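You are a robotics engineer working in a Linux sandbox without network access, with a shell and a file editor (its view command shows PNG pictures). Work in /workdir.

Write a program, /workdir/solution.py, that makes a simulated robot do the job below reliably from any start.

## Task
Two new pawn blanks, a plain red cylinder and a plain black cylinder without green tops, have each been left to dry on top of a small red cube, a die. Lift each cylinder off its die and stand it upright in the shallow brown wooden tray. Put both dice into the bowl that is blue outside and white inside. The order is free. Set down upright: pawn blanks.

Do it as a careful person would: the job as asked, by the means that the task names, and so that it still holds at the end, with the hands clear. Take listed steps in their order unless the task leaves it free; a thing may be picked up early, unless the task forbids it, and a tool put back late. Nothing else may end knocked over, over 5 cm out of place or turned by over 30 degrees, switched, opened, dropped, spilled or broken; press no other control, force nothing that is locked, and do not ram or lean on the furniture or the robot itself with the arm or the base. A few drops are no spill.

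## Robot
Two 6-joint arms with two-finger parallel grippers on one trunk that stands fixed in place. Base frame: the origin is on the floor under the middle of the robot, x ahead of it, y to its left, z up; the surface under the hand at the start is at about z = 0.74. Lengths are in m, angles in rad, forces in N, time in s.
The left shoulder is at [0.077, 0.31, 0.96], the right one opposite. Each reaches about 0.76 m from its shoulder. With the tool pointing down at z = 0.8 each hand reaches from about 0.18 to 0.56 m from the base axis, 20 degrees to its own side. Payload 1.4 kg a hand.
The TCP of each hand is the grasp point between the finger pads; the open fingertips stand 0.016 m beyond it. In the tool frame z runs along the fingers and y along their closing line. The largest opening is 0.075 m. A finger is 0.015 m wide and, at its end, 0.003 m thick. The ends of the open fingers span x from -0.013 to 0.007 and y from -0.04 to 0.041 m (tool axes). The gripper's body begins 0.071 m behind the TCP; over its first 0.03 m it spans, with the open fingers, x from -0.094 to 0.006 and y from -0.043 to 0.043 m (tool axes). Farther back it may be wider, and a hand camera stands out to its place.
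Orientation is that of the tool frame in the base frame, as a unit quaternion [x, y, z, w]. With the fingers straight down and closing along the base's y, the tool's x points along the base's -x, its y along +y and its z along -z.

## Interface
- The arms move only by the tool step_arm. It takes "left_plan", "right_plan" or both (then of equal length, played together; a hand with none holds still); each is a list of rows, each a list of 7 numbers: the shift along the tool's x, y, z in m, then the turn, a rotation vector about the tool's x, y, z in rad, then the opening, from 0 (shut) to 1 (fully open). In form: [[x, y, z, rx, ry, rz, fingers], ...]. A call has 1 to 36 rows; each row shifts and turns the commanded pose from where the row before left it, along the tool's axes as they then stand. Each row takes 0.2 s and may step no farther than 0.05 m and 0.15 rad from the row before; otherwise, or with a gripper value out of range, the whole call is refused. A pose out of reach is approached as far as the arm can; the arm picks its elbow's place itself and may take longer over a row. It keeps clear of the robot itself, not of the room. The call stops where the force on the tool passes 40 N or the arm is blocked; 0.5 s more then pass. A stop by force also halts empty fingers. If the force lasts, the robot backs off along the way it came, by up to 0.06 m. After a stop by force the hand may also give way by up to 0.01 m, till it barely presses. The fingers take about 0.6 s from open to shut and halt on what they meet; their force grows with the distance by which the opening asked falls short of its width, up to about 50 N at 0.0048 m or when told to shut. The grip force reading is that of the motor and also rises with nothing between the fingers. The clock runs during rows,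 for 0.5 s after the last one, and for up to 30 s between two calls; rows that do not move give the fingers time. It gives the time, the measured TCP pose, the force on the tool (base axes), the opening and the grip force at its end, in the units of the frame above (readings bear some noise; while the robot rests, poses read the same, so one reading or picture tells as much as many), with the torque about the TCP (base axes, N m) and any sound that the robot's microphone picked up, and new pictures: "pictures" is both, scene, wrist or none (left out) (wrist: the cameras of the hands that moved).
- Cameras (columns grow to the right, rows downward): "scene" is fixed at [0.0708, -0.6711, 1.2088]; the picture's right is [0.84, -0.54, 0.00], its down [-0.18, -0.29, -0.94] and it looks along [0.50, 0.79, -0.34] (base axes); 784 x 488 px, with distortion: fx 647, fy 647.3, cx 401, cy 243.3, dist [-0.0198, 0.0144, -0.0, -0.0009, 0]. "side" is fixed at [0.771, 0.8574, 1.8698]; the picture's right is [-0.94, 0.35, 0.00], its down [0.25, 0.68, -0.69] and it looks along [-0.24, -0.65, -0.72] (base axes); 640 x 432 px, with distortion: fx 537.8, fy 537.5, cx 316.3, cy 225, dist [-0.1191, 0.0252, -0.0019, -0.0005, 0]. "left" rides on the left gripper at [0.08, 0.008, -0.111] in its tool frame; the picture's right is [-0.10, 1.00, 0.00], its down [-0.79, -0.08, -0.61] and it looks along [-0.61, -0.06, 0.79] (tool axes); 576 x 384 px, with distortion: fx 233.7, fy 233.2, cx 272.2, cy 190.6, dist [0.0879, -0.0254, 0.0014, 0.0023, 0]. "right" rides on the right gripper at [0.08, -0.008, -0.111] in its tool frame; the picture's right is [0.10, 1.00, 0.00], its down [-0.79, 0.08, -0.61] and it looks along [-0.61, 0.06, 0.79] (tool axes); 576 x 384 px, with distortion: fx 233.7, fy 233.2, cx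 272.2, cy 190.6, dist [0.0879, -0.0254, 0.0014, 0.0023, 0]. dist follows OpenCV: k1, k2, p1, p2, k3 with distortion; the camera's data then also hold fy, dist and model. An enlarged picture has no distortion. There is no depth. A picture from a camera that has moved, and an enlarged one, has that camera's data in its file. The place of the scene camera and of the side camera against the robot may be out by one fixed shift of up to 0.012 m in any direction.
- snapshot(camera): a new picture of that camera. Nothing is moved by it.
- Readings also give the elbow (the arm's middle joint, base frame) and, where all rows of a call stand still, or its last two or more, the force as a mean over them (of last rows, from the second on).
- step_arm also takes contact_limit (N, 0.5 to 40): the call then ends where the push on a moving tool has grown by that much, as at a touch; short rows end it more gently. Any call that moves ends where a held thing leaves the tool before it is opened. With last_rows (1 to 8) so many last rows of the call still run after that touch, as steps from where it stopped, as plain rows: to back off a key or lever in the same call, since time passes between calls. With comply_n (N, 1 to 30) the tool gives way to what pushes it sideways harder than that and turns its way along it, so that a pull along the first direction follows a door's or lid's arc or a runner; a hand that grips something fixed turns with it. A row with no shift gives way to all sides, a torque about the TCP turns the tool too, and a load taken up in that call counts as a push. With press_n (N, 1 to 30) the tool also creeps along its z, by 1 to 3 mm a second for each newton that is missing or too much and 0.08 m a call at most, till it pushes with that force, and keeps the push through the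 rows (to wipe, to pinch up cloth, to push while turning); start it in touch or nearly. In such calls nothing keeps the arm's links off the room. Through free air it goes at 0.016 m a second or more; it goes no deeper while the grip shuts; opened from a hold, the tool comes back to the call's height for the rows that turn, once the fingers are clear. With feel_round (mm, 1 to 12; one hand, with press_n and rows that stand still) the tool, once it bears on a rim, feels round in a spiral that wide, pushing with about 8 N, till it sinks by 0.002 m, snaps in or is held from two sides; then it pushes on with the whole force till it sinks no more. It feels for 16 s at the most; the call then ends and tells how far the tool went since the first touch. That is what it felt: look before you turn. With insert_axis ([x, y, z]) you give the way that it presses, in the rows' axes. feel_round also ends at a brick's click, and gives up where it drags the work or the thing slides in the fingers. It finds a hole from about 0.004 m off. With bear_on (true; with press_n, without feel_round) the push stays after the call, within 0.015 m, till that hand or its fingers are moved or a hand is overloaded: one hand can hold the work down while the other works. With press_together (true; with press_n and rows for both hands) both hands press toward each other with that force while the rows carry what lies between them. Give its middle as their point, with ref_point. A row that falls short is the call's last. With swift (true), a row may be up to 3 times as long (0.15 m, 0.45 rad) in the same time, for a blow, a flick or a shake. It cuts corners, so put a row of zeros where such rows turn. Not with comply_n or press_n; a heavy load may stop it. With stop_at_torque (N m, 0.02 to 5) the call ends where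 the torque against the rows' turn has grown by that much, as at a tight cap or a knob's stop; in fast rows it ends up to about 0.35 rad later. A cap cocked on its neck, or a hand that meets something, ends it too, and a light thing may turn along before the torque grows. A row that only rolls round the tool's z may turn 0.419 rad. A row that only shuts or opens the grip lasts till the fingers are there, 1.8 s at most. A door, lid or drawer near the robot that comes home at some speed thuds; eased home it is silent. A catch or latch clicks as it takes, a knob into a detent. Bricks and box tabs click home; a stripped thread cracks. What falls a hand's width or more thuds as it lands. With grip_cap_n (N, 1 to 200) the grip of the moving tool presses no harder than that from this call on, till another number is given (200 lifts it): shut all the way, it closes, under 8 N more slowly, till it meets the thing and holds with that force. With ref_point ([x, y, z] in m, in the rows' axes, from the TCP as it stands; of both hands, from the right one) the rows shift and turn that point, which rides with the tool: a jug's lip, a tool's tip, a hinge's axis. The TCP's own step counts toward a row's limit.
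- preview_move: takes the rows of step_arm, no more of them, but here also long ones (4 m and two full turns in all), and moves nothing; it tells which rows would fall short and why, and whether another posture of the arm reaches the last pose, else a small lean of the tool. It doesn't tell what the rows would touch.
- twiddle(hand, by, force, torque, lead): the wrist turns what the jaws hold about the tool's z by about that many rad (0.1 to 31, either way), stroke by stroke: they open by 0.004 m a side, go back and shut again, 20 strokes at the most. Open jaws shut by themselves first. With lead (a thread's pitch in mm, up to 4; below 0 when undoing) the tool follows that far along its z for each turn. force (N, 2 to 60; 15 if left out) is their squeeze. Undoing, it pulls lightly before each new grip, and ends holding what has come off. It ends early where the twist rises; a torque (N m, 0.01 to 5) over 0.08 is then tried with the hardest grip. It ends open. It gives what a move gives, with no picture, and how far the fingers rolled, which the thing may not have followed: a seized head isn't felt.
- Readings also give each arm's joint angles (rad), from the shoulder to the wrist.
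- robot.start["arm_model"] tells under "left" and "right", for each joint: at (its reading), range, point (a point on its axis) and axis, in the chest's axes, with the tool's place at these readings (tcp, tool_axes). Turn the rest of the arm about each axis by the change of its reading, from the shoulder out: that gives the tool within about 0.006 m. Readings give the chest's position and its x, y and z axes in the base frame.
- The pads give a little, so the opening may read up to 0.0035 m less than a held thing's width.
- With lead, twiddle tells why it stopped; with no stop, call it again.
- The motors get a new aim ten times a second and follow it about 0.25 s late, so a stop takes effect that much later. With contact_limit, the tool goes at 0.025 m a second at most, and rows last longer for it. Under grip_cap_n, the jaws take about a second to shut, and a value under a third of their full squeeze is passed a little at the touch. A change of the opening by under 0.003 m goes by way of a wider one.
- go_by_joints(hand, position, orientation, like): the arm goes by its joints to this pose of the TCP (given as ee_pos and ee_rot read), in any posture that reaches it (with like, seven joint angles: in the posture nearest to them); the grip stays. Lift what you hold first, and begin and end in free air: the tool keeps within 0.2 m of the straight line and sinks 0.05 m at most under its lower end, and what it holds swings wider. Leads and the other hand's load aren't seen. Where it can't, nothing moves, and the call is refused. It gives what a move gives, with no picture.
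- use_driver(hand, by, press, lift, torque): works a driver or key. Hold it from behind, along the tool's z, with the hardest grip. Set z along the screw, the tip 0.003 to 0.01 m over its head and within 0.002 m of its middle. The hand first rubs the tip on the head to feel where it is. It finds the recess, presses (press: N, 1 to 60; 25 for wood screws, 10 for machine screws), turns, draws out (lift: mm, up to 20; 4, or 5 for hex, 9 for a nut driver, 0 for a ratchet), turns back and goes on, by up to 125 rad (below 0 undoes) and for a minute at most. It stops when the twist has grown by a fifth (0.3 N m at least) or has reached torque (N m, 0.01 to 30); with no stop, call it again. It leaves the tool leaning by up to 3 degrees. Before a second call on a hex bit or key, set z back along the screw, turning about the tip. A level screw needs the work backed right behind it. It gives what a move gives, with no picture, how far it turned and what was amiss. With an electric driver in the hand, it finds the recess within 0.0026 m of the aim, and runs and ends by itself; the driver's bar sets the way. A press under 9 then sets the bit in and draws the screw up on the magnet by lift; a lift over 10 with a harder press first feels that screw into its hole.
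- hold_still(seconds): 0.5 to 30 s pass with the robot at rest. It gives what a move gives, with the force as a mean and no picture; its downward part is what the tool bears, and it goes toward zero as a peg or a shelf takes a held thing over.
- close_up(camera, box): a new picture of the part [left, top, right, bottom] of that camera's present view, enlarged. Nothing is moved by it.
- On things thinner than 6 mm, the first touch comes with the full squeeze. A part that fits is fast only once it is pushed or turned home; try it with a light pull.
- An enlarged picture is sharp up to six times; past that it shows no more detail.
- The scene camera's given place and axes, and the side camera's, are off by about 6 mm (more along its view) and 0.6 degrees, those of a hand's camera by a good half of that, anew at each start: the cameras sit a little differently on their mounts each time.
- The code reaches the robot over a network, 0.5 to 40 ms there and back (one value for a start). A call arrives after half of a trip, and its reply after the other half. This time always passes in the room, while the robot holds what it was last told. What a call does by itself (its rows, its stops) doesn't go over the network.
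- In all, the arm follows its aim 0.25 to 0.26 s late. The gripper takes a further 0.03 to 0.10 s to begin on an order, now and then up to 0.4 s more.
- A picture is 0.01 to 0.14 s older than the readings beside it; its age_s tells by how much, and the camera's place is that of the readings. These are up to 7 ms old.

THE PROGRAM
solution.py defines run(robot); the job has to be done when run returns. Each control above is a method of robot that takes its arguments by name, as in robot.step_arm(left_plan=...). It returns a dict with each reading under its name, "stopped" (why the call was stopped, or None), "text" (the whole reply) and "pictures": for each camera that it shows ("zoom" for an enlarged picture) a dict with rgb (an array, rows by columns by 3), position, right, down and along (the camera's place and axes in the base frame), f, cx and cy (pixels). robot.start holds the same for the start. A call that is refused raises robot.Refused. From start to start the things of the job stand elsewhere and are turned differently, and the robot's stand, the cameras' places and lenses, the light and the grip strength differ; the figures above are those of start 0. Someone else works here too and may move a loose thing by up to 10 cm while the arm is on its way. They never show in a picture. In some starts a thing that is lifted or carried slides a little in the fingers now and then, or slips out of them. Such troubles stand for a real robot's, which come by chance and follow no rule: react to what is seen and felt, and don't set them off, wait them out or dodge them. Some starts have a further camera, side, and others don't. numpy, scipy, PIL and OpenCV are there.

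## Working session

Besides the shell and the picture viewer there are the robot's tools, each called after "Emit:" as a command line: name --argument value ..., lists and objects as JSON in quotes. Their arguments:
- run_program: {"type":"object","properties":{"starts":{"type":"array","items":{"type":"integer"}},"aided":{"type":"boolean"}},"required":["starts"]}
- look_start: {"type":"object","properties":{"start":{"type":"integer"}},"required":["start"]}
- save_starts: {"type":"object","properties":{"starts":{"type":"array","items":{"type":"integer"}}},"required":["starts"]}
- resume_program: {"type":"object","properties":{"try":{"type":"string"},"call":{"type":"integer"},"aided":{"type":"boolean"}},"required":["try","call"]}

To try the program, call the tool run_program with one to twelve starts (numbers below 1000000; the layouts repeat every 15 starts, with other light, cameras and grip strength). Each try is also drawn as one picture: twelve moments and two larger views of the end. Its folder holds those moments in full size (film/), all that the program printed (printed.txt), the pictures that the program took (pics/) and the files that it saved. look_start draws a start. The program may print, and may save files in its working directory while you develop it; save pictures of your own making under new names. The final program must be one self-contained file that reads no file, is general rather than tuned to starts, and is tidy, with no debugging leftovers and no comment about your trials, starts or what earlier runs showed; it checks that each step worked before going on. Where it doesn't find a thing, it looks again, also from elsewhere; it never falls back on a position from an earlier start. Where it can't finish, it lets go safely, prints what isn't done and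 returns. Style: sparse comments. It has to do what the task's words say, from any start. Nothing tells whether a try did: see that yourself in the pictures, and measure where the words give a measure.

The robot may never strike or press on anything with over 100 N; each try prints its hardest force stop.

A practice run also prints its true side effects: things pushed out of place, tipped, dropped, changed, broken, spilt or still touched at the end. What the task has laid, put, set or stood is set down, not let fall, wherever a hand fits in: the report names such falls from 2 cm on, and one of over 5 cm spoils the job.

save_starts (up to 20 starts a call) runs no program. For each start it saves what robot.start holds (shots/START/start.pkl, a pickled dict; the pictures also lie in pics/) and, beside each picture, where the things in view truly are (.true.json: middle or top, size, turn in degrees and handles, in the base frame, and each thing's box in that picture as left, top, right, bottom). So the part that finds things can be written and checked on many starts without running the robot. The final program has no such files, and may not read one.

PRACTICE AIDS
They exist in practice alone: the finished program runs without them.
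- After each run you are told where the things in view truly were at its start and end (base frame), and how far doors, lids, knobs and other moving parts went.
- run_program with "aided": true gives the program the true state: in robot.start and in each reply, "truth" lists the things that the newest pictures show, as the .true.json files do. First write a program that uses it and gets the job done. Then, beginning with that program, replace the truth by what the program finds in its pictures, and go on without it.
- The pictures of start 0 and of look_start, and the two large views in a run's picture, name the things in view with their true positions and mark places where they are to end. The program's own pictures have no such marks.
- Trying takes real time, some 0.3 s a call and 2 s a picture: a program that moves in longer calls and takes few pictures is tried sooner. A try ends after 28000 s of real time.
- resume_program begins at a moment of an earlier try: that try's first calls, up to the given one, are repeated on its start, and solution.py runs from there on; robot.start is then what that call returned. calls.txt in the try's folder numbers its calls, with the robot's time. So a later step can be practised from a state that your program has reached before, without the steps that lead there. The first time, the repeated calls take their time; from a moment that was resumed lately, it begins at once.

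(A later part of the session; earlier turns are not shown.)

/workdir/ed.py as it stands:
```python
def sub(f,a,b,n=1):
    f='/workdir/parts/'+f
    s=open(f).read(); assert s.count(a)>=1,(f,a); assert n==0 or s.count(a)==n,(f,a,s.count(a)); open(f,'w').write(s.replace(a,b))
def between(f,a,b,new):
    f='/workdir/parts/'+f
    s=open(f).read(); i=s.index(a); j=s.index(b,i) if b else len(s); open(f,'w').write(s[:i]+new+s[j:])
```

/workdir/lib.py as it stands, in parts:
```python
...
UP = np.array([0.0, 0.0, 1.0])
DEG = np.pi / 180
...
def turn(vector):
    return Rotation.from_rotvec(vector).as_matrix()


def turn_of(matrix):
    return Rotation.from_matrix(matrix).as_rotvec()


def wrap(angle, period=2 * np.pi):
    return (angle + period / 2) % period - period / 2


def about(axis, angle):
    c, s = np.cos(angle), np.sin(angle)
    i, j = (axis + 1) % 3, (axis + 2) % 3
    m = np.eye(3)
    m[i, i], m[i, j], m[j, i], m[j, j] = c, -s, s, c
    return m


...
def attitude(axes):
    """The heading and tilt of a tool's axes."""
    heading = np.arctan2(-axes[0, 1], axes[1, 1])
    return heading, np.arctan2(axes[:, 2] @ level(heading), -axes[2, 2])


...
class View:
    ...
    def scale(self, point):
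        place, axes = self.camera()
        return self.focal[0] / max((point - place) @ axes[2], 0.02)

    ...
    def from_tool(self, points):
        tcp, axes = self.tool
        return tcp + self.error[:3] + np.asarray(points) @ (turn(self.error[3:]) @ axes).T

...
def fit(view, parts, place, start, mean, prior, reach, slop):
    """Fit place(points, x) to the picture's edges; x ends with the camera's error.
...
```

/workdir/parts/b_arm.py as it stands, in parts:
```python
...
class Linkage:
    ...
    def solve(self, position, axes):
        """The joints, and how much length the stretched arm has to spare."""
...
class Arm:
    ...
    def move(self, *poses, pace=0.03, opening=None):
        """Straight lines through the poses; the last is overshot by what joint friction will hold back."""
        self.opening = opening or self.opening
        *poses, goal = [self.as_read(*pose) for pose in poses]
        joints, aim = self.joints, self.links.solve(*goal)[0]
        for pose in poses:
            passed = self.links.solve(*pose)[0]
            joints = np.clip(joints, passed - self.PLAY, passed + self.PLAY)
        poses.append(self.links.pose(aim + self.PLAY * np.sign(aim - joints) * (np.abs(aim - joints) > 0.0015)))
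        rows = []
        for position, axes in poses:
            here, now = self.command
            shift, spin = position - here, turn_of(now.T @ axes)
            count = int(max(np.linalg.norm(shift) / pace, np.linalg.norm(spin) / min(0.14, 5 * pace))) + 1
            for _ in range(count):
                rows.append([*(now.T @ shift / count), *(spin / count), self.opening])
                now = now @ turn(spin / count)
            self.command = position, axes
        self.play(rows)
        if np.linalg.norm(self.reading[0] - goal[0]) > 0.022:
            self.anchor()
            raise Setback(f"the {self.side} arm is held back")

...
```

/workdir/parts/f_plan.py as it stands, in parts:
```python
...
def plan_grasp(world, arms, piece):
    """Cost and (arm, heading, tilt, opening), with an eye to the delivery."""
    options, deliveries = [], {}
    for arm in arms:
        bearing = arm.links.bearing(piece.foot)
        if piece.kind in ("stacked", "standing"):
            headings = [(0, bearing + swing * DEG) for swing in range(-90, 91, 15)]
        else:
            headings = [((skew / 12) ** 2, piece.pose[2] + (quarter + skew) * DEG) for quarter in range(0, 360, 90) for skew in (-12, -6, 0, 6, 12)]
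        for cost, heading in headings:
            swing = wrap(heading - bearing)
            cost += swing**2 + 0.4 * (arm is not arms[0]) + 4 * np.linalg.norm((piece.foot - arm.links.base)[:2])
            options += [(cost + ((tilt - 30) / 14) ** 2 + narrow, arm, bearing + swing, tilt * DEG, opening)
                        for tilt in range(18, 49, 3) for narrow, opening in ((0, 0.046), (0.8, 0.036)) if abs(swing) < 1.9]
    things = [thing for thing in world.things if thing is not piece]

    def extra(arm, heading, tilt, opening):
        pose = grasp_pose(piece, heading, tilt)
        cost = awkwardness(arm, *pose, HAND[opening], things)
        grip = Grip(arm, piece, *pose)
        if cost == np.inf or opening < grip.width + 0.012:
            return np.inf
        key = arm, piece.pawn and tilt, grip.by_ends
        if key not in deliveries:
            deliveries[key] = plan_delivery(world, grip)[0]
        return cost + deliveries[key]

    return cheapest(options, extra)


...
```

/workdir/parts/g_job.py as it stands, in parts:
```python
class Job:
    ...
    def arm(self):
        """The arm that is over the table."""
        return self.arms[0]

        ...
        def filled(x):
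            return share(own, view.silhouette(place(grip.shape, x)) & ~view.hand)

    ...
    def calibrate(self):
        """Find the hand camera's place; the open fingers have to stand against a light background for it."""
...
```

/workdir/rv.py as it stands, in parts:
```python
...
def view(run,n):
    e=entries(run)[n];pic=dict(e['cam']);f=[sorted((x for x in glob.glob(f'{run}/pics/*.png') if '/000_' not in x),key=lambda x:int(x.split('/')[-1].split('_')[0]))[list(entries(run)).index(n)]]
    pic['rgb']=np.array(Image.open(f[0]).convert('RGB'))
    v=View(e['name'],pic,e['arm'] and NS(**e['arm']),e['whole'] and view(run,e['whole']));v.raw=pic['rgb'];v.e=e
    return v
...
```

```bash
cd /workdir && cat parts/g_job.py parts/x_dev.py; cat mk.sh dl.sh ed.py
```

```text
class Job:
    def __init__(self, robot):
        self.robot, self.world = robot, World()
        self.arms = [Arm(robot, side) for side in ("left", "right")]
        self.parked = set()
        self.grip = self.lost = None
        self.checked = False

    @property
    def arm(self):
        """The arm that is over the table."""
        return self.arms[0]

    def look(self, camera=None):
        arm = None if camera else self.arm
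        name = camera or arm.side
        picture = self.robot.snapshot(camera=name)["pictures"][name]
        if arm:
            arm.read_picture(picture)
        view = View(name, picture, arm)
        if arm and self.grip:
            self.check_grip(view)
        return self.without_load(view)

    def closer(self, whole, points, margin):
        """An enlarged view of these points."""
        pixels = whole.pixels(points)
        low, high = pixels.min(axis=0), pixels.max(axis=0)
        part = np.clip(((high - low + 2 * margin * whole.scale(points.mean(axis=0))) / whole.size).max(), 1 / 6, 1)
        half = part * whole.size / 2
        middle = np.clip((low + high) / 2, half, whole.size - half)
        box = [int(round(edge)) for edge in (*(middle - half), *(middle + half))]
        picture = self.robot.close_up(camera=whole.name, box=box)["pictures"]["zoom"]
        return self.without_load(View(whole.name, picture, whole.arm, whole))

    def without_load(self, view):
        if view.arm and self.grip:
            middle = self.grip.middle
            view.hand |= view.silhouette(view.from_tool(middle + 1.35 * (self.grip.points - middle)))
        return view

    def check_grip(self, whole):
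        """Make sure that the piece is still held, and see how it sits between the fingers."""
        grip = self.grip
        if not grip.holding():
            raise Setback(f"the {grip.piece} has slipped out")
        view = self.closer(whole, whole.from_tool(grip.points), 0.016)
        view.hand = view.hidden()
        own = view.masks["reddish" if grip.piece.colour == "red" else "black"]

        def place(points, x):
            return view.from_tool(points @ (about(1, x[3]) @ grip.axes).T + grip.middle + x[:3])

        def filled(x):
            return share(own, view.silhouette(place(grip.shape, x)) & ~view.hand)

        mean, fits = np.r_[np.zeros(4), view.error], []
        for slide in (0.003, 0.008):
            prior = np.diag(np.r_[1.3 * slide, 0.001, 1.3 * slide, 40 * slide, [1e-5] * 6] ** 2)
            reach = slide * view.scale(view.from_tool(grip.middle))
            x, _, met = fit(view, [(grip.shape, grip.piece.colour)], place, mean, mean, prior, reach, 0.00015)
            if met > 0.5 + 25 * slide and filled(x) > filled(mean) - 0.08:
                fits.append((met, x))
            if fits or filled(mean) > 0.65:
                break
        for _, x in fits:
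            grip.middle, grip.axes = grip.middle + x[:3], about(1, x[3]) @ grip.axes

    def calibrate(self):
        """Find the hand camera's place; the open fingers have to stand against a light background for it."""
        arm = self.arm
        for spot in [None, (0.3, 0.2), (0.32, 0.05), (0.28, 0.33), (0.36, 0.12)]:
            if arm.calibrated:
                return
            if spot:
                self.park(self.arms[1])
                self.travel(np.array([spot[0], arm.sign * spot[1], 0.92]), tool_axes(0, -5 * DEG), FULL_OPENING)
            whole = self.look()
            tips = whole.from_tool([FINGERTIP + [0, side * FULL_OPENING / 2, 0] for side in (-1, 1)])
            self.closer(whole, tips, 0.02).calibrate()

    def use(self, arm):
        """Clear the other arm away from the table."""
        if arm is not self.arm:
            self.arms.reverse()
        self.park(self.arms[1])

    def park(self, arm):
        if arm not in self.parked:
            path = route(arm, np.array([0.3, 0.46 * arm.sign, 1.0]), tool_axes(0.3 * arm.sign, 0.05), TRAVEL_HEIGHT + 0.03)
            arm.move(*path, pace=0.045)
            self.parked.add(arm)

    def travel(self, position, axes, opening):
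        """Go up, across and, if the goal is lower, down."""
        arm = self.arm
        self.parked.discard(arm)
        path = route(arm, position, axes, TRAVEL_HEIGHT)
        if arm.pose[0][2] < TRAVEL_HEIGHT - 0.02:
            arm.move(path[0], pace=0.02)
        arm.move(*path[1:], arm.within_reach(position, axes), pace=0.035, opening=None if self.grip else opening)

    def carry(self, position, axes):
        """Take the held piece there, as low as the things in between allow."""
        points = np.vstack([HAND[self.grip.opening], self.grip.points])
        for height in np.arange(TABLE + 0.05, TRAVEL_HEIGHT + 0.03, 0.008):
            path = route(self.arm, position, axes, height)
            swept = np.vstack([at + points @ frame.T for at, frame in path])
            if min(room(self.world.things, swept), swept[:, 2].min() - TABLE) > 0.018:
                break
        self.arm.move(*path, pace=0.031)

    def examine(self, whole, thing):
        """Look closely at what lies there; returns the view and the sightings, the nearest first."""
        view = self.closer(whole, thing.points(), 0.018)
        found = sorted(self.world.find_pieces(view, thing), key=lambda piece: piece.gap(thing.foot))
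        return view, [piece for piece in found if piece.quality > 0.5]

    def scan(self, view):
        """Update the world from a view; whatever is new or changed gets a closer look. Returns the things seen."""
        world = self.world
        seen = [thing for thing in (world.find_container(view, kind) for kind in ("bowl", "tray")) if thing]
        if world.bowl and world.bowl in seen and world.bowl_floor_shown(view) > 0.5:
            any_red = (view.masks["red"] & world.bowl_mouth(view)).any()
            seen += world.count_dice(self.closer(view, world.bowl.placed(BOWL_FLOOR), 0.015) if any_red else view)
        for thing in world.find_pieces(view):
            known = world.same_as(thing)
            placed = [piece for piece in world.pieces if piece.pawn and world.in_place(piece) and piece.colour == thing.colour]
            if known and known not in seen:
                seen.append(world.note(thing, seen))
            elif placed and placed[0].gap(thing.foot) < 0.025:
                seen += placed
            elif view.inside(view.pixels(thing.points()), 0.012 * view.scale(thing.foot)).all():
                seen += [world.note(sighting, seen) for sighting in self.examine(view, thing)[1][:1]]
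        return seen

    def identify(self, whole, piece, seen):
        """Bring a piece up to date from a close look; it is forgotten if it shows neither there nor in the scan."""
        view, found = self.examine(whole, piece)
        found = [thing for thing in found if (thing.pawn, thing.colour) == (piece.pawn, piece.colour)]
        if found:
            view.learn(*found[0].sighting)
            self.world.note(found[0])
        elif piece not in seen:
            self.forget(piece, "is not where it was")

    def overlook(self, point, wide=False):
        """Look at the table around a point, with the other hand if that is much nearer."""
        point = np.r_[point[:2], TABLE]
        near, other = (np.linalg.norm(point - arm.links.base) for arm in self.arms)
        self.use(self.arms[1] if other < near - 0.09 and not self.grip else self.arm)
        bearing = self.arm.links.bearing(point)
        stance = (bearing / 2, 0.5, 43 * DEG) if wide else (bearing, 0.32, 22 * DEG)
        self.travel(*vantage(self.arm, point, *stance), FULL_OPENING)
        return self.look()

    def search(self):
        """Look from one place after another until everything is found."""
        world = self.world
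        spots = [(self.lost, False), ((0.54, 0.03), True), ("tray", False), ("bowl", False), ((0.54, -0.17), True),
                 ((0.42, -0.17), False), ((0.4, 0.02), False), ((0.56, 0.2), True), ((0.42, 0.2), False),
                 ((0.68, 0.05), True), ((0.45, 0.35), True), ((0.45, -0.33), True)]
        self.lost = None
        for spot, wide in spots:
            if isinstance(spot, str):
                spot = getattr(world, spot) and getattr(world, spot).foot
            if spot is not None and world.missing():
                self.scan(self.overlook(spot, wide))
        for camera in ("scene", "side"):
            if world.missing() and camera in self.robot.start["pictures"] and not self.grip:
                self.park(self.arm)
                self.scan(self.look(camera))

    def confirm(self, point):
        """Look down on a spot and check the pieces that were left there."""
        world, view = self.world, self.overlook(point)
        seen = self.scan(view)
        for piece in list(world.pieces):
            if piece.gap(point) < 0.06 and not (world.bowl and world.bowl.holds(piece.foot)):
                self.identify(view, piece, seen)

    def forget(self, piece, reason):
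        self.world.pieces.remove(piece)
        self.lost = piece.foot
        raise Setback(f"the {piece} {reason}")

    def refine(self, piece):
        """Measure the piece against the hand; returns whether it is still there."""
        view = self.closer(self.look(), piece.points(), 0.014)
        sighting = self.world.judge(view, Thing(piece.kind, piece.pose, piece.colour, piece.base))
        if sighting.quality < 0.7:
            found = [thing for thing in self.world.find_pieces(view, piece) if self.world.same_as(thing) is piece]
            sighting = max([sighting, *found], key=lambda thing: thing.quality)
        if sighting.quality < 0.45:
            return False
        view.learn(*sighting.sighting)
        piece.pose = sighting.pose
        return True

    def approach(self, piece):
        """Check the scene from above the piece; returns heading, tilt and opening of a grasp, or None to think again."""
        world = self.world
        _, plan = plan_grasp(world, self.arms, piece)
        if plan is None:
            self.forget(piece, "cannot be taken where it is")
        arm, heading, _, opening = plan
        kind, foot = piece.kind, piece.foot
        self.use(arm)
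        self.travel(*vantage(arm, foot + 0.015 * UP, heading, 0.22, 38 * DEG), opening)
        whole = self.look()
        self.identify(whole, piece, self.scan(whole))
        if piece.kind != kind or piece.gap(foot) > 0.035 or piece not in world.pieces:
            return None
        _, plan = plan_grasp(world, [arm], piece)
        return plan and plan[1:]

    def fetch(self, piece):
        plan = self.approach(piece)
        if plan is None:
            return
        world, arm = self.world, self.arm
        heading, tilt, opening = plan
        position, axes = grasp_pose(piece, heading, tilt)
        self.travel(position + 0.04 * UP, axes, opening)
        for heights in ((0.022, 0.006), (0.001,)):
            if not self.refine(piece) or np.linalg.norm(grasp_pose(piece, heading, tilt)[0] - position) > 0.02:
                self.forget(piece, "is not where it was")
            position, axes = grasp_pose(piece, heading, tilt)
            arm.move(*[(position + height * UP, axes) for height in heights], pace=0.01)
        arm.settle(position, axes)

        grip = Grip(arm, piece, *arm.pose)
        arm.fingers(*[grip.width + gap for gap in (0.014, 0.007, 0.002)], 0)
        if not grip.holding():
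            arm.fingers(opening)
            self.forget(piece, "is not between the fingers")
        self.grip, world.held = grip, piece
        world.pieces.remove(piece)
        if piece.kind == "stacked":
            world.pieces.append(Thing("die", piece.pose))
            piece.kind = "standing"
        arm.move((arm.pose[0] + 0.006 * UP, axes), (arm.pose[0] + 0.03 * UP, axes), pace=0.01)

    def hover(self, ground, place):
        """Carry the piece over its place and look; backs away for a wider view if the tray or bowl does not show."""
        position, axes = self.grip.resting(*place)
        back, height = {"bowl": (0.02, 0.105), "tray": (0.03, 0.07), "table": (0.0, 0.06)}[ground]
        for away in (0, 0.04, 0.1):
            self.carry(np.r_[position[:2], TABLE + height + away] - (back + away / 2) * level(place[1]), axes)
            seen = self.scan(self.look())
            if ground == "table" or getattr(self.world, ground) in seen:
                return
        setattr(self.world, ground, None)
        raise Setback(f"the {ground} is not where it was")

    def deliver(self):
        world, grip = self.world, self.grip
        self.look()
        _, ground, kind, place = plan_delivery(world, grip)
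        doubted = False
        for _ in range(5):
            if place is None:
                break
            before, container = ground, getattr(world, ground, None)
            self.hover(ground, place)
            _, ground, kind, place = plan_delivery(world, grip)
            if ground != before or container and getattr(world, ground).gap(container.foot) > 0.03:
                doubted = False
            elif final := self.close_in(ground, place, doubted):
                self.lower(final)
                self.confirm(self.release(kind).foot)
                return
            else:
                doubted = True
                _, ground, kind, place = plan_delivery(world, grip)
        raise Setback(f"found no way to set the {grip.piece} down")

    def close_in(self, ground, place, confirmed):
        """Take a last look from just above the place; returns it as it now is, or None if it needs new thought."""
        world, grip = self.world, self.grip
        (spot, heading, tilt), upright, container = place, grip.upright, getattr(world, ground, None)
        position, axes = grip.resting(*place)
        self.carry(position + 0.026 * UP, axes)
        self.arm.move(self.arm.within_reach(position + 0.026 * UP, axes), pace=0.014)
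        view = self.look()
        if container:
            now = world.find_container(view, ground) or confirmed and container
            if not now or now.gap(container.foot) > 0.015:
                return None
            spot = spot + now.foot - container.foot
        slid = grip.piece.pawn and abs(wrap(grip.upright - upright, np.pi)) > 6 * DEG
        return None if slid else (spot, heading, tilt)

    def lower(self, place):
        """Bring the held piece down until it rests; deep in a far bowl it may have to stay a little above."""
        grip, arm = self.grip, self.arm
        position, axes = grip.resting(*place)
        if place[0][2] > self.world.floor(place[0]) + 0.003:
            arm.move(*[arm.within_reach(position + height * UP, axes) for height in (0.012, 0)], pace=0.01)
            return
        arm.move(*[arm.within_reach(position + height * UP, axes) for height in (0.018, 0.008)], pace=0.01)
        for _ in range(2):
            arm.touch_down()
            if arm.pose[0][2] < position[2] + 0.009:
                break
        if not grip.holding() or arm.pose[0][2] > position[2] + (0.012 if grip.piece.pawn else 0.022):
            raise Setback(f"the {grip.piece} did not come down on its place")

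    def release(self, kind):
        """Let go and lift the hand; returns the piece as it is left."""
        world, grip, arm = self.world, self.grip, self.arm
        position, axes = arm.pose
        middle = position + axes @ grip.middle
        piece = Thing(kind, [*middle[:2], attitude(axes)[0] + np.pi / 2 * grip.by_ends], grip.piece.colour, world.floor(middle))
        world.pieces.append(piece)
        self.grip = world.held = None
        arm.fingers(grip.width + 0.004, grip.width + 0.009, grip.opening)
        arm.move(arm.within_reach(position + 0.04 * UP, axes), pace=0.012)
        return piece

    def recover(self):
        """After a setback, find out whether the piece is still held."""
        if self.grip:
            self.arm.fingers(0)
            if not self.grip.holding():
                self.lost, opening = self.arm.pose[0], self.grip.opening
                self.grip = self.world.held = None
                self.arm.fingers(opening)

    def open_items(self):
        world = self.world
        pieces = [piece for piece in world.pieces if not world.in_place(piece)]
        return sorted(pieces, key=lambda piece: (not piece.pawn, piece.kind == "stacked", piece.gap(self.arm.links.base)))

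    def step(self):
        """Do the next thing; returns False once there is nothing left that can be done."""
        world = self.world
        if world.missing() and not (self.grip and world.tray and world.bowl):
            self.search()
        if not (world.tray and world.bowl):
            return False
        if self.grip:
            self.deliver()
        elif self.open_items():
            self.checked = False
            self.fetch(self.open_items()[0])
        elif not self.checked:
            self.confirm(world.tray.foot)
            self.checked = True
        else:
            return False
        return True

    def work(self):
        for _ in self.arms:
            self.arms.reverse()
            self.calibrate()
        setbacks, shaken = 0, False
        for _ in range(50):
            try:
                if shaken:
                    shaken = False
                    self.recover()
                if setbacks > 10 or not self.step():
                    return
            except Setback as setback:
                print(f"Trying again: {setback}.")
                setbacks, shaken = setbacks + 1, True

    def withdraw(self):
        """Leave anything that is still held on the table, and get the hand clear."""
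        if self.grip:
            _, _, kind, place = plan_delivery(self.world, self.grip, aside=True)
            with suppress(Setback):
                if place:
                    position, axes = self.grip.resting(*place)
                    self.carry(position + 0.02 * UP, axes)
                    self.arm.move((position + 0.015 * UP, axes), pace=0.014)
                self.arm.touch_down(2 if place else 7)
            self.release(kind or self.grip.piece.kind)
        self.park(self.arm)

    def report(self):
        world = self.world
        undone = [f"a {piece} is not in its place" for piece in (*self.open_items(), world.held) if piece]
        undone += [f"no {name} was found" for name in world.missing()]
        print("Not done: " + "; ".join(dict.fromkeys(undone)) + "." if undone else "Both pawn blanks stand in the tray and both dice lie in the bowl.")


def run(robot):
    job = Job(robot)
    for stage in (job.work, job.withdraw):
        try:
            stage()
        except (Setback, robot.Refused) as trouble:
            print(f"Stopped: {trouble}.")
    job.report()


# ---- development hooks ----
import pickle, time, copy
np.set_printoptions(precision=1, suppress=True, linewidth=200, floatmode="fixed")
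OUTSIDE = True
LOGF = open("dev.txt", "w")
VIEWS, SHOTS, STATE = [], [], dict(t=0.0, n=0, truth={})
def log(*a):
    print(f"{STATE['n']:3d} {STATE['t']:5.1f}", *a, file=LOGF); LOGF.flush()
def show(t):
    return "-" if not t else f"{t.kind}{'-' + t.colour[0] if t.pawn else ''}({t.pose[0]*1e3:.0f},{t.pose[1]*1e3:.0f},{t.pose[2]/DEG:.0f})q{t.quality:.2f}"
class Spy:
    def __init__(s, robot):
        s.r, s.start, s.Refused = robot, robot.start, robot.Refused
    def __getattr__(s, name):
        def call(**k):
            try: o = getattr(s.r, name)(**k)
            except s.Refused as e: log("REFUSED", name, e); raise
            STATE["n"] += 1; STATE["t"] = o.get("t", STATE["t"]) or STATE["t"]
            if o.get("truth"): STATE["truth"] = o["truth"]
            if "out of reach" in o.get("text", ""): log("OUT OF REACH", [l for l in o["text"].split("\n") if "out of reach" in l])
            if o.get("stopped"): log("STOPPED", o["stopped"], o["text"][:300].replace("\n", " "))
            if name == "step_arm":
                STATE["last"] = o
                if "ound" in o["text"] or "hud" in o["text"]: log("SOUND", [l for l in o["text"].split("\n") if "ound" in l or "hud" in l])
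            return o
        return call
_vinit = View.__init__
def vinit(s, name, picture, arm=None, whole=None):
    _vinit(s, name, picture, arm, whole); s.n = STATE["n"]; s.raw = picture["rgb"]
    J = STATE.get("job")
    VIEWS.append(dict(n=s.n, name=name, cam={k: v for k, v in picture.items() if k != "rgb"}, whole=whole and whole.n, truth=STATE["truth"],
                      arm=arm and {k: copy.deepcopy(getattr(arm, k)) for k in ("reading", "width", "mount", "error", "covariance", "side")},
                      world=J and [dict(vars(t)) for t in J.world.things],
                      grip=J and J.grip and dict(middle=J.grip.middle, axes=J.grip.axes, kind=J.grip.piece.kind, colour=J.grip.piece.colour)))
View.__init__ = vinit
def overlay(view, items, tag):
    im = view.raw.copy()
    for pts, err in items:
        _, px, _ = outline(view, pts, pts, err, 70)
        for u in px:
            if view.inside(u): cv2.circle(im, (int(u[0] + .5), int(u[1] + .5)), 1, (0, 255, 0), -1)
    im = cv2.resize(im, (384, 256), interpolation=cv2.INTER_AREA)
    cv2.putText(im, f"{view.n} {tag}", (4, 14), 0, .5, (0, 255, 255), 1); SHOTS.append(im)
def items(things): return [(t.placed(p), t.sighting[0]) for t in things if t and t.sighting for p, _ in t.parts()]
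def hook(cls, name):
    def deco(f):
        old = getattr(cls, name)
        setattr(cls, name, lambda s, *a, **k: f(old, s, *a, **k))
    return deco
def err(a): return f"d{a.error[:3]*1e3} w{a.error[3:]/DEG}"
@hook(Job, "__init__")
def _(old, s, robot): old(s, robot); STATE["job"] = s
@hook(View, "calibrate")
def _(old, s): old(s); log("mount", s.arm.side, s.arm.calibrated, s.arm.mount * 1e3)
@hook(Job, "scan")
def _(old, s, view, *a):
    r = old(s, view, *a); log("scan", view.n, view.name, *map(show, r), err(view)); overlay(view, items(r), "scan"); return r
@hook(Job, "examine")
def _(old, s, whole, thing):
    v, f = old(s, whole, thing); log(" examine", v.n, show(thing), "->", *map(show, f)); overlay(v, items(f), "examine"); return v, f
@hook(Job, "closer")
def _(old, s, *a):
    STATE["zoom"] = old(s, *a); return STATE["zoom"]
@hook(World, "judge")
def _(old, s, view, thing):
    r = old(s, view, thing); STATE.setdefault("judged", []).append(r); return r
@hook(Job, "refine")
def _(old, s, piece):
    rel = piece.foot - s.arm.pose[0]; STATE["judged"] = []
    r = old(s, piece); v = STATE["zoom"]
    log(" refine", v.n, r, show(piece), f"q{STATE['judged'][0].quality:.2f}/{len(STATE['judged'])}", "change", (piece.foot - s.arm.pose[0] - rel) * 1e3, err(s.arm))
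    overlay(v, [(piece.placed(p), v.error) for p, _ in piece.parts()], "refine"); return r
@hook(Job, "check_grip")
def _(old, s, whole):
    g = s.grip; m, u = g.middle, g.upright; STATE["fits"] = []
    old(s, whole); v = STATE["zoom"]; r = max(STATE["fits"])
    own = v.masks["reddish" if g.piece.colour == "red" else "black"]; here = v.from_tool(g.middle)
    true = [np.array(t["centre"]) for t in (STATE["truth"]["things"] if isinstance(STATE["truth"], dict) and STATE["truth"] else STATE["truth"]) if t["name"] == ("pawn blank" if g.piece.pawn else "dice") and "centre" in t]
    if true: log("  TRUE-EST", (min(true, key=lambda c: np.linalg.norm(c - here)) - here) * 1e3, err(s.arm))
    log(" in hand", v.n, f"fill {share(own, v.silhouette(v.from_tool(g.points)) & ~v.hand):.2f} met {r:.2f}/{len(STATE['fits'])} w {s.arm.width*1e3:.1f} middle", g.middle * 1e3, "change", (g.middle - m) * 1e3, f"upright {g.upright/DEG:.1f} change {(g.upright-u)/DEG:.1f}")
    overlay(v, [(v.from_tool(g.points), v.error)], "hand"); return r
@hook(Arm, "move")
def _(old, s, *poses, **k):
    try: old(s, *poses, **k)
    finally: log("    move", s.side[0], len(poses), "to", poses[-1][0] * 1e3, np.array(attitude(poses[-1][1])) / DEG, "off", (s.pose[0] - poses[-1][0]) * 1e3, "F", np.array(STATE["last"][s.side + "_wrist_force"]))
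@hook(Arm, "fingers")
def _(old, s, *o):
    p = s.pose[0]; old(s, *o); log("    fingers", o[-1], f"w {s.width*1e3:.1f}", "moved", (s.pose[0] - p) * 1e3)
@hook(Arm, "anchor")
def _(old, s):
    p, t = s.reading[0], STATE["t"]; old(s); log("    anchor moved", (s.reading[0] - p) * 1e3, f"{STATE['t']-t:.1f}s")
@hook(Arm, "touch_down")
def _(old, s, *a):
    p = s.pose[0]; old(s, *a); log("    press moved", (s.pose[0] - p) * 1e3, "F", np.array(STATE["last"][s.side + "_wrist_force"]))
@hook(Job, "lower")
def _(old, J, place):
    position = J.grip.resting(*place)[0]; s = J.arm
    old(J, place); log(" touch", "rel. expected", (s.pose[0] - position) * 1e3, err(s))
    for cam in ("scene", "side") if OUTSIDE else ():
        if cam in s.robot.start["pictures"]:
            v = View.__new__(View); _vinit(v, cam, s.robot.start["pictures"][cam]); c = v.pixels(s.pose[0] + [-0.03, 0, 0.04])[0]
            h = np.array([1.5, 1]) * 0.09 * v.scale(s.pose[0]); c = np.clip(c, h, v.size - h)
            im = s.robot.close_up(camera=cam, box=[int(x) for x in (*(c - h), *(c + h))])["pictures"]["zoom"]["rgb"]
            VIEWS.append(dict(n=STATE["n"])); cv2.imwrite(f"out{STATE['n']}.png", im[..., ::-1])
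@hook(Setback, "__init__")
def _(old, s, *a): old(s, *a); log("SETBACK", *a)
_fit = fit
def fit(*a):
    r = _fit(*a); STATE.setdefault("fits", []).append(r[2]); return r
@hook(World, "count_dice")
def _(old, s, view):
    r = old(s, view); red = cv2.morphologyEx(view.masks["reddish"].astype(np.uint8), cv2.MORPH_CLOSE, disc(0.002 * view.scale(s.bowl.foot))) > 0
    red &= ~grown(~s.bowl_mouth(view), 0.003 * view.scale(s.bowl.foot))
    one = np.mean([view.silhouette(Thing("die", [*(r[0] if r else s.bowl).pose[:2], y * DEG], base=TABLE + .008).points()).sum() for y in (0, 30, 60)])
    log(" count", view.n, len(r), f"{red.sum() / one:.2f}")
    if r: overlay(view, [(r[0].points(), view.error)], f"count {len(r)}")
    return r
_pg, _pd, _run = plan_grasp, plan_delivery, run
def plan_grasp(world, arms, piece):
    t = time.time(); STATE["quiet"] = True; c, p = _pg(world, arms, piece); STATE["quiet"] = False
    log("GRASP", show(piece), f"{c:.1f}", p and (p[0].side, round(p[1] / DEG), round(p[2] / DEG), p[3]), f"{time.time()-t:.1f}s"); return c, p
def plan_delivery(world, grip, **k):
    t = time.time(); r = _pd(world, grip, **k)
    if not STATE.get("quiet"): log("DELIVER", f"{r[0]:.1f}", r[1], r[2], r[3] and (r[3][0] * 1e3, round(r[3][1] / DEG), round(r[3][2] / DEG)), f"{time.time()-t:.1f}s")
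    return r
def run(robot):
    try: _run(Spy(robot))
    finally:
        log("END"); pickle.dump(VIEWS, open("views.pkl", "wb"))
        while len(SHOTS) % 20: SHOTS.append(SHOTS[0] * 0)
        for k in range(0, len(SHOTS), 20):
            cv2.imwrite(f"dev{k//20}.png", np.vstack([np.hstack(SHOTS[i:i + 5]) for i in range(k, k + 20, 5)])[..., ::-1])
cd /workdir; cat parts/a_head.py parts/b_arm.py parts/c_view.py parts/d_fit.py parts/e_world.py > lib.py
[ -f parts/f_plan.py ] && cat parts/f_plan.py >> lib.py
[ -f parts/g_job.py ] && cat parts/g_job.py >> lib.py
true
grep -v "    move\|    fingers" runs/$1/dev.txt | cut -c1-${2:-210}
def sub(f,a,b,n=1):
    f='/workdir/parts/'+f
    s=open(f).read(); assert s.count(a)>=1,(f,a); assert n==0 or s.count(a)==n,(f,a,s.count(a)); open(f,'w').write(s.replace(a,b))
def between(f,a,b,new):
    f='/workdir/parts/'+f
    s=open(f).read(); i=s.index(a); j=s.index(b,i) if b else len(s); open(f,'w').write(s[:i]+new+s[j:])
```

```bash
cd /workdir && ls; ls runs; cat rv.py dbg9.py inh.py; sh dl.sh 012_start12 200 | head -120
```

```text
an1.py
an10.py
an11.py
an2.py
an3.py
an4.py
an5.py
an6.py
an7.py
an8.py
an9.py
camerr.py
dbg1.py
dbg2.py
dbg3.py
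dbg4.py
dbg5.py
dbg6.py
dbg7.py
dbg8.py
dbg9.py
dl.sh
ed.py
ev1.py
ev2.py
inh.py
kin.py
lay.py
lib.py
mk.sh
mont.py
parts
parts_old
parts_old2
pics
runs
rv.py
shots
showlog.py
solution.py
start0
summ.py
tplan.py
tvant.py
v
002_start0
003_start14
004_start0
004_start10
004_start6
006_start0
006_start10
006_start6
007_start0
007_start6
007_start9
008_start12
008_start21
008_start24
009_start0
010_start12
010_start21
010_start24
011_start12
012_start12
import pickle,glob,numpy as np,cv2,sys
from lib import *
from types import SimpleNamespace as NS
from PIL import Image
_c={}
def entries(run):
    if run not in _c:_c[run]={e['n']:e for e in pickle.load(open(f'{run}/views.pkl','rb'))}
    return _c[run]
def view(run,n):
    e=entries(run)[n];pic=dict(e['cam']);f=[sorted((x for x in glob.glob(f'{run}/pics/*.png') if '/000_' not in x),key=lambda x:int(x.split('/')[-1].split('_')[0]))[list(entries(run)).index(n)]]
    pic['rgb']=np.array(Image.open(f[0]).convert('RGB'))
    v=View(e['name'],pic,e['arm'] and NS(**e['arm']),e['whole'] and view(run,e['whole']));v.raw=pic['rgb'];v.e=e
    return v
def world(v):
    W=World()
    for d in v.e['world']:
        t=Thing(d['kind'],d['pose']);vars(t).update(d)
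        if t.small:W.pieces.append(t)
        else:setattr(W,t.kind,t)
    return W
def draw(v,things,im=None):
    im=v.raw.copy() if im is None else im
    for t in things:
        for p,_ in t.parts():
            _,px,_=outline(v,p,t.placed(p),t.sighting[0],100)
            for u in px:
                if v.inside(u): im[int(u[1]+.5),int(u[0]+.5)]=(0,255,0)
    return im
def show(t):
    return "-" if not t else f"{t.kind}{'-' + t.colour[0] if t.pawn else ''}({t.pose[0]*1e3:.0f},{t.pose[1]*1e3:.0f},{t.pose[2]/DEG:.0f})q{t.quality:.2f}"
def grid(ims,n=3,f='v/a.png'):
    ims=list(ims)
    while len(ims)%n:ims.append(ims[0]*0)
    Image.fromarray(np.vstack([np.hstack(ims[i:i+n]) for i in range(0,len(ims),n)])).save(f)
if __name__=='__main__':
    ims=[]
    for a in sys.argv[2:]:
        im=cv2.resize(view(sys.argv[1],int(a)).raw,(576,384));cv2.putText(im,a,(4,20),0,.7,(0,255,255),2);ims.append(im)
    grid(ims)
from rv import *
import sys
ims=[]
for a in sys.argv[1:]:
    r,n=a.split(':');v=view('runs/'+r,int(n));W=world(v)
    t=W.find_container(v,'bowl');print(a,show(t),t.sighting[0]*1e3)
    px=v.pixels(t.points());lo=np.maximum(px.min(0)-15,0).astype(int);hi=np.minimum(px.max(0)+15,v.size).astype(int)
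    k=min(600/(hi-lo)[0],420/(hi-lo)[1])
    im=cv2.resize(v.raw[lo[1]:hi[1],lo[0]:hi[0]],None,fx=k,fy=k,interpolation=cv2.INTER_CUBIC)
    pts=t.points();_,px,_=outline(v,pts,pts,v.error,80)
    for u in px: cv2.circle(im,tuple(((u-lo+.5)*k).astype(int)),1,(0,255,0),-1)
    for u in v.pixels(t.placed(rings([BOWL_OUTSIDE[-1]]))): cv2.circle(im,tuple(((u-lo+.5)*k).astype(int)),1,(255,0,0),-1)
    for u in v.pixels(t.placed(rings([BOWL_INSIDE[0]]))): cv2.circle(im,tuple(((u-lo+.5)*k).astype(int)),1,(255,255,0),-1)
    o=np.zeros((420,600,3),np.uint8);o[:im.shape[0],:im.shape[1]]=im[:420,:600];ims.append(o)
grid(ims)
import sys
from rv import *
r='runs/'+sys.argv[1];ims=[]
for n in map(int,sys.argv[2:]):
    v=view(r,n);w=view(r,v.e['whole']);im=cv2.resize(v.raw,(576,384))
    # warp into a fixed window of the whole picture's undistorted plane
    tool=v.from_tool([[0,0,0.008]])
    c=v.pixels(tool)[0];s=v.scale(tool[0]);h=0.024*s
    M=np.array([[160/h,0,160-c[0]*160/h],[0,160/h,160-c[1]*160/h]]);im=cv2.warpAffine(v.raw,M,(320,320))
    for k in range(0,320,40):cv2.line(im,(0,k),(8,k),(0,255,0));cv2.line(im,(312,k),(320,k),(0,255,0))
    cv2.putText(im,str(n),(4,20),0,.7,(0,255,255),2);ims.append(im)
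grid(ims,min(len(ims),6))
  2   0.0 mount right True [ 1.2  0.7 -3.0]
  4   0.0 mount left True [ 1.9  2.8 -3.3]
  7   4.7  count 7 0 0.00
  8   4.7  examine 8 stacked-r(475,101,1)q0.93 -> stacked-r(475,100,89)q0.86
  9   4.7  examine 9 lying-b(493,-59,149)q0.77 -> stacked-b(476,-49,87)q0.77
  9   4.7 scan 7 left bowl(651,-89,-9)q0.83 tray(664,152,44)q0.95 stacked-r(475,100,89)q0.86 stacked-b(476,-49,87)q0.77 d[ 0.7 -1.0 -0.2] w[ 3.8 -0.6 -0.3]
  9   4.7 GRASP stacked-r(475,100,89)q0.86 2.9 ('left', -26, 36, 0.046) 0.9s
 11   8.7 scan 11 left tray(670,153,44)q0.97 stacked-b(480,-50,5)q0.87 stacked-r(478,100,-6)q0.85 d[-0.5 -0.7 -0.1] w[ 3.7 -0.4 -0.3]
 12   8.7  examine 12 stacked-r(478,100,-6)q0.85 -> stacked-r(479,100,-2)q0.87
 12   8.7 GRASP stacked-r(479,100,-2)q0.87 3.0 ('left', -26, 36, 0.046) 0.3s
 15  11.2  refine 15 True stacked-r(478,100,-4)q0.87 q0.90/1 change [-2.1  0.7  2.5] d[ 0.3 -0.6 -2.9] w[ 3.6 -0.3 -0.2]
 18  12.6  refine 18 True stacked-r(477,100,-5)q0.87 q0.90/1 change [-0.6 -0.7 -0.6] d[ 0.5 -0.4 -2.7] w[ 3.8 -0.2 -0.2]
 23  16.7   TRUE-EST [ 2.4  0.1 -1.0] d[ 0.5 -0.4 -2.5] w[ 3.7 -0.2 -0.2]
 23  16.7  in hand 23 fill 0.87 met 0.90/1 w 17.3 middle [-0.9  0.4 10.3] change [-0.8  0.4 -0.2] upright 37.1 change 1.3
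 23  16.7 DELIVER 1.0 tray standing (array([692.2, 174.3, 745.0]), -11, 40) 0.0s
 26  19.0   TRUE-EST [-3.9 -1.8  0.4] d[ 0.3 -0.2 -1.3] w[ 3.3 -0.2 -0.2]
 26  19.0  in hand 26 fill 0.92 met 0.68/1 w 17.3 middle [-3.4  0.0 15.3] change [-2.4 -0.3  5.0] upright 42.7 change 5.6
 26  19.0 scan 25 left tray(673,151,44)q0.94 d[-0.7  0.2 -2.2] w[ 3.6  0.4 -0.1]
 26  19.0 DELIVER 0.6 tray standing (array([704.2, 164.0, 745.0]), -12, 43) 0.0s
 30  21.1   TRUE-EST [-0.2 -0.4 -2.2] d[-0.6  0.2 -1.8] w[ 3.5  0.4 -0.1]
 30  21.1  in hand 30 fill 0.90 met 0.60/1 w 17.3 middle [-2.6  0.1 13.6] change [ 0.7  0.1 -1.7] upright 39.9 change -2.9
 33  25.7     anchor moved [1.4 0.7 1.8] 0.7s
 33  25.7     press moved [ 1.4  0.7 -9.6] F [-7.2  1.9  3.1]
 33  25.7  touch rel. expected [ 1.3  1.4 -0.2] d[-0.1  1.2 -4.0] w[ 3.6  0.8 -0.1]
 40  31.4 scan 40 left bowl(657,-91,-9)q0.67 tray(672,149,44)q0.94 standing-r(704,163,-5)q0.99 d[-0.6  0.8 -2.2] w[ 3.9  0.5 -0.6]
 41  31.4  examine 41 standing-r(704,163,-5)q0.99 -> standing-r(703,163,-38)q0.95
 41  31.4 GRASP stacked-b(480,-50,5)q0.87 3.3 ('left', -40, 36, 0.046) 1.3s
 43  35.8 scan 43 left bowl(653,-90,-2)q0.73 stacked-b(477,-50,-2)q0.82 d[ 0.5  0.6 -2.2] w[ 3.2 -0.8 -0.4]
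 44  35.8  examine 44 stacked-b(477,-50,-2)q0.82 -> stacked-b(477,-50,90)q0.65
 44  35.8 GRASP stacked-b(477,-50,90)q0.65 3.3 ('left', -40, 36, 0.046) 0.3s
 47  38.0  refine 47 True stacked-b(477,-49,80)q0.65 q0.87/1 change [-0.1  1.7  0.4] d[ 0.6 -0.4 -3.8] w[ 3.9 -0.6 -0.4]
 50  39.5  refine 50 True stacked-b(477,-50,80)q0.65 q0.86/1 change [ 0.3 -0.0 -0.6] d[ 0.6 -0.3 -3.5] w[ 4.0 -0.6 -0.4]
 59  46.6   TRUE-EST [ 2.1  0.3 -1.4] d[ 0.6 -0.3 -3.4] w[ 4.0 -0.6 -0.4]
 59  46.6  in hand 59 fill 0.86 met 0.82/1 w 17.3 middle [-3.4  0.4 10.3] change [-1.7  0.4  0.4] upright 37.5 change 2.0
 59  46.6 DELIVER 1.2 tray standing (array([660.8, 138.4, 745.0]), -30, 38) 0.0s
 62  49.4   TRUE-EST [-0.3  0.4 -0.4] d[ 0.4 -0.2 -2.0] w[ 3.6 -0.5 -0.4]
 62  49.4  in hand 62 fill 0.88 met 0.79/1 w 17.3 middle [-4.6  0.3 13.3] change [-1.2 -0.1  3.0] upright 40.5 change 3.0
 62  49.4 scan 61 left bowl(653,-86,-1)q0.74 tray(673,148,43)q0.93 standing-r(703,161,-1)q0.94 d[ 0.1 -0.6 -2.8] w[ 3.7 -0.1 -0.4]
 62  49.4 DELIVER 1.3 tray standing (array([669.1, 128.5, 745.0]), -16, 40) 0.0s
 66  51.5   TRUE-EST [-2.2 -0.7 -0.6] d[ 0.1 -0.4 -2.1] w[ 3.5 -0.1 -0.4]
 66  51.5  in hand 66 fill 0.90 met 0.77/1 w 17.3 middle [-5.2  0.1 13.5] change [-0.5 -0.1  0.2] upright 41.3 change 0.8
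 69  55.7     anchor moved [ 0.4 -0.1  1.2] 0.7s
 69  55.7     press moved [ 2.7 -0.7 -8.7] F [-1.6  0.5  2.9]
 69  55.7  touch rel. expected [ 1.3 -1.4  0.1] d[-0.5 -1.0 -2.9] w[ 3.6  0.3 -0.4]
 76  61.5 scan 76 left bowl(656,-90,0)q0.62 tray(672,150,44)q0.96 standing-r(703,163,9)q0.98 standing-b(670,128,2)q0.97 d[-0.3  0.5 -0.5] w[ 3.9  0.2 -0.8]
 77  61.5  examine 77 standing-r(703,163,9)q0.98 -> standing-r(703,163,7)q0.95
 78  61.5  examine 78 standing-b(670,128,2)q0.97 -> standing-b(669,128,17)q0.91
 78  61.5 GRASP die(477,100,-5)q0.00 5.8 ('right', 85, 33, 0.046) 0.5s
 81  71.1 scan 81 right tray(681,170,44)q0.81 standing-b(678,149,17)q0.91 die(483,123,1)q0.61 standing-r(712,183,7)q0.95 d[ 1.6  1.7 -4.3] w[-6.5  3.9  0.5]
 82  71.1  examine 82 die(483,123,1)q0.61 -> die(479,114,0)q0.88
 82  71.1 GRASP die(479,114,0)q0.88 4.5 ('right', 0, 30, 0.046) 0.2s
 85  75.3  refine 85 False die(479,114,0)q0.88 q0.00/7 change [ 3.0  3.4 -3.5] d[ 1.2  1.8 -1.7] w[-5.2  3.0  0.3]
 85  75.3 SETBACK the die is not where it was
 89  84.2  examine 89 die(543,75,69)q0.68 -> die(550,73,-21)q0.89
 89  84.2 scan 88 left die(550,73,-21)q0.89 die(478,-49,2)q0.68 d[ 0.0  0.8 -2.0] w[ 3.2 -0.0 -0.7]
 89  84.2 GRASP die(550,73,-21)q0.89 5.1 ('right', 69, 33, 0.046) 0.5s
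 93  93.4  examine 93 die(739,213,66)q0.54 ->
 93  93.4 scan 92 right tray(681,167,44)q0.94 standing-b(678,146,18)q0.91 die(553,86,68)q0.59 d[  0.4   1.2 -11.4] w[-6.0  4.5  0.5]
 94  93.4  examine 94 die(553,86,68)q0.59 -> die(547,81,-21)q0.88
 94  93.4 GRASP die(547,81,-21)q0.88 4.2 ('right', 69, 30, 0.046) 0.1s
 97  95.5  refine 97 True die(549,85,-22)q0.88 q0.88/1 change [ 3.5  7.6 -1.9] d[ 2.0  0.4 -7.8] w[-5.9  3.8  0.4]
100  97.2  refine 100 True die(549,86,-23)q0.88 q0.80/1 change [-0.4  1.3 -0.6] d[ 1.5 -0.4 -7.6] w[-5.7  3.9  0.4]
105 101.2   TRUE-EST [ -2.7 -12.7  -2.0] d[ 1.3 -0.4 -6.9] w[-5.6  3.9  0.4]
105 101.2  in hand 105 fill 0.76 met 0.93/1 w 15.0 middle [ 1.4  0.3 14.3] change [ 1.1  0.3 -0.8] upright 33.0 change 3.2
105 101.2 DELIVER 1.8 bowl die (array([665.2, -87.0, 748.0]), 19, 33) 0.1s
108 104.0   TRUE-EST [-4.2 -1.8 -5.9] d[ 0.8 -0.2 -4.2] w[-5.1  3.5  0.3]
108 104.0  in hand 108 fill 0.69 met 0.62/1 w 15.0 middle [ 2.2  0.3 13.6] change [ 0.8  0.0 -0.7] upright 32.8 change -0.2
108 104.0  count 107 0 0.00
108 104.0 scan 107 right bowl(658,-92,-2)q0.86 tray(676,151,45)q0.78 standing-b(673,130,-1)q0.61 d[  0.9   4.3 -12.3] w[-2.2  3.4 -0.5]
108 104.0 DELIVER 1.9 bowl die (array([667.3, -88.5, 748.0]), 19, 36) 0.1s
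112 106.6   TRUE-EST [-3.7 -9.0  1.1] d[  0.8   3.7 -10.7] w[-2.1  3.3 -0.4]
112 106.6  in hand 112 fill 0.66 met 0.89/1 w 15.0 middle [ 2.5  0.4 12.7] change [ 0.3  0.1 -0.8] upright 38.6 change 5.8
115 111.0     anchor moved [ 0.9 -0.7  2.4] 0.8s
115 111.0     press moved [ 0.4  0.1 -9.2] F [-4.3 -1.5  3.8]
115 111.0  touch rel. expected [ 1.4 -1.2  0.0] d[  0.5   1.9 -11.5] w[-2.3  3.5 -0.5]
123 116.8  count 123 1 0.78
123 116.8 scan 122 right bowl(658,-87,13)q0.93 tray(677,154,43)q0.75 die(666,-86,0)q0.00 standing-b(673,133,-11)q0.73 standing-r(708,166,6)q0.95 d[ 0.4 -0.7 -9.6] w[-1.8  3.8 -0.6]
123 116.8 GRASP die(478,-49,2)q0.68 10.5 ('right', 2, 30, 0.046) 0.6s
125 119.7 scan 125 right tray(675,154,42)q0.82 die(479,-45,-3)q0.76 standing-b(671,134,-11)q0.73 standing-r(706,167,2)q0.48 d[ 1.5 -0.5 -4.8] w[-2.9  2.6 -1.0]
126 119.7  examine 126 die(479,-45,-3)q0.76 -> die(479,-43,-1)q0.85
126 119.7 GRASP die(479,-43,-1)q0.85 10.6 ('right', -1, 30, 0.046) 0.3s
129 122.2  refine 129 True die(479,-43,-1)q0.85 q0.91/1 change [-1.5 -0.3  4.4] d[ 1.2 -3.3 -4.8] w[-2.5  3.2 -0.8]
132 123.6  refine 132 True die(480,-44,-0)q0.85 q0.88/1 change [ 2.8 -1.6 -0.4] d[-0.1 -2.2 -4.1] w[-2.9  2.6 -0.8]
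137 127.6   TRUE-EST [-2.0 -5.4 -2.4] d[-0.1 -2.0 -3.8] w[-2.9  2.6 -0.8]
137 127.6  in hand 137 fill 0.73 met 0.96/1 w 15.0 middle [ 0.1  0.2 14.1] change [-1.1  0.2  0.3] upright 32.7 change 2.5
137 127.6 DELIVER 9.0 bowl die (array([643.9, -91.8, 763.0]), 20, 30) 0.3s
140 130.2   TRUE-EST [-3.8 -2.1 -5.6] d[-0.1 -0.9 -1.8] w[-2.5  2.2 -0.7]
140 130.2  in hand 140 fill 0.72 met 0.97/1 w 15.0 middle [-0.3  0.4 14.5] change [-0.4  0.2  0.3] upright 33.3 change 0.7
141 130.2  count 141 1 0.77
141 130.2 scan 139 right bowl(658,-90,1)q0.86 tray(675,153,45)q0.75 die(666,-87,0)q0.00 standing-b(673,133,6)q0.58 d[  0.1   2.4 -11.0] w[-2.0  3.2 -0.4]
141 130.2 DELIVER 9.0 bowl die (array([643.4, -94.6, 763.0]), 19, 30) 0.3s
145 132.8   TRUE-EST [-4.9 -7.6  2.2] d[ 0.1  2.1 -9.6] w[-1.9  3.1 -0.4]
145 132.8  in hand 145 fill 0.69 met 0.63/1 w 15.0 middle [ 0.2  0.2 14.2] change [ 0.5 -0.1 -0.3] upright 34.9 change 1.5
146 134.6  touch rel. expected [-1.4 -0.1 -0.8] d[ -0.2   1.6 -10.0] w[-1.8  3.0 -0.4]
154 140.4  count 154 2 1.53
154 140.4 scan 153 right bowl(657,-87,-8)q0.92 tray(677,155,43)q0.73 die(652,-90,0)q0.00 die(652,-90,0)q0.00 standing-b(673,134,4)q0.58 standing-r(708,168,3)q0.48 d[ 0.3 -1.1 -8.9] w[-1.6  3.8 -0.5]
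157 148.0 scan 157 left bowl(657,-88,-2)q0.57 tray(674,152,44)q0.97 standing-b(671,131,7)q0.99 standing-r(705,165,-1)q0.98 d[ 1.2  2.8 -1.2] w[ 3.8  0.1 -0.8]
158 148.0  examine 158 standing-r(705,165,-1)q0.98 -> standing-r(705,165,-16)q0.93
159 148.0  examine 159 standing-b(671,131,7)q0.99 -> standing-b(671,131,-4)q0.95
160 152.1 END
```

```bash
cd /workdir && cat > /tmp/e.py <<'EOF'
import sys; sys.path.insert(0,'/workdir')
from ed import *
between('g_job.py','        mean, fits = np.r_[np.zeros(4), view.error], []','    def calibrate(self):','''        mean, down = np.r_[np.zeros(4), view.error], -UP @ self.arm.pose[1]
        for slide in (0.003, 0.008):
            prior = np.diag(np.r_[slide / 3, 0.001, slide / 3, 30 * slide, [1e-5] * 6] ** 2)
            prior[:3, :3] += (1.3 * slide) ** 2 * np.outer(down, down)
            reach = slide * view.scale(view.from_tool(grip.middle))
            x, _, met = fit(view, [(grip.shape, grip.piece.colour)], place, mean, mean, prior, reach, 0.00015)
            fitted = met > 0.5 + 25 * slide and filled(x) > filled(mean) - 0.08
            if fitted and (np.linalg.norm(x[:3]) > 0.0025 or abs(x[3]) > 9 * DEG):
                grip.middle, grip.axes = grip.middle + x[:3], about(1, x[3]) @ grip.axes
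            if fitted or filled(mean) > 0.65:
                return

''')
sub('b_arm.py','> 0.022:','> 0.026:')
sub('b_arm.py','''        for pose in poses:
            passed = self.links.solve(*pose)[0]
''','''        start = poses[-1] if poses else self.command
        spin = turn_of(goal[1] @ start[1].T)
        for pose in poses + [(start[0] + part * (goal[0] - start[0]), turn(part * spin) @ start[1]) for part in (0.25, 0.5, 0.75)]:
            passed = self.links.solve(*pose)[0]
''')
sub('f_plan.py','''            cost += swing**2 + 0.4 * (arm is not arms[0]) + 4 * np.linalg.norm((piece.foot - arm.links.base)[:2])
''','''            cost += swing**2 + 0.4 * (arm is not arms[0]) + 4 * np.linalg.norm((piece.foot - arm.links.base)[:2])
            cost += 0.25 * wrap(heading - attitude(arm.pose[1])[0]) ** 2 * (len(arms) == 1)
''')
EOF
python3 /tmp/e.py && sed -n '/def match/,/return thing/p' parts/e_world.py
```

```text
    def match(self, view, thing, reach, known=None):
        """Fit the thing from its present pose; known is where it was seen before, if it has stayed there."""
        anchored = known is not None and known.gap(thing.foot) < 0.018 + 1.5 * known.doubt
        mean = np.r_[known.pose[:2] if anchored else thing.pose[:2], thing.pose[2], view.error]
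        prior = np.zeros((9, 9))
        prior[:3, :3] = np.diag([known.doubt if anchored else 0.05] * 2 + [0.6]) ** 2
        prior[3:, 3:] = view.covariance
        x, covariance, met = fit(view, thing.parts(), lambda points, x: thing.placed(points, x[:3]),
                                 np.r_[thing.pose, view.error], mean, prior, reach, 0.00015 if thing.small else 0.0007)
        strain = (x - mean)[3:] @ np.linalg.solve(view.covariance, (x - mean)[3:])
        thing.pose, thing.sighting = x[:3], (x[3:], covariance[3:, 3:])
        thing.doubt = np.clip(np.sqrt(covariance[0, 0] + covariance[1, 1]), 0.005, 0.02)
        thing.quality = met * np.exp(-max(strain - 6, 0) / 40)
        return thing
```

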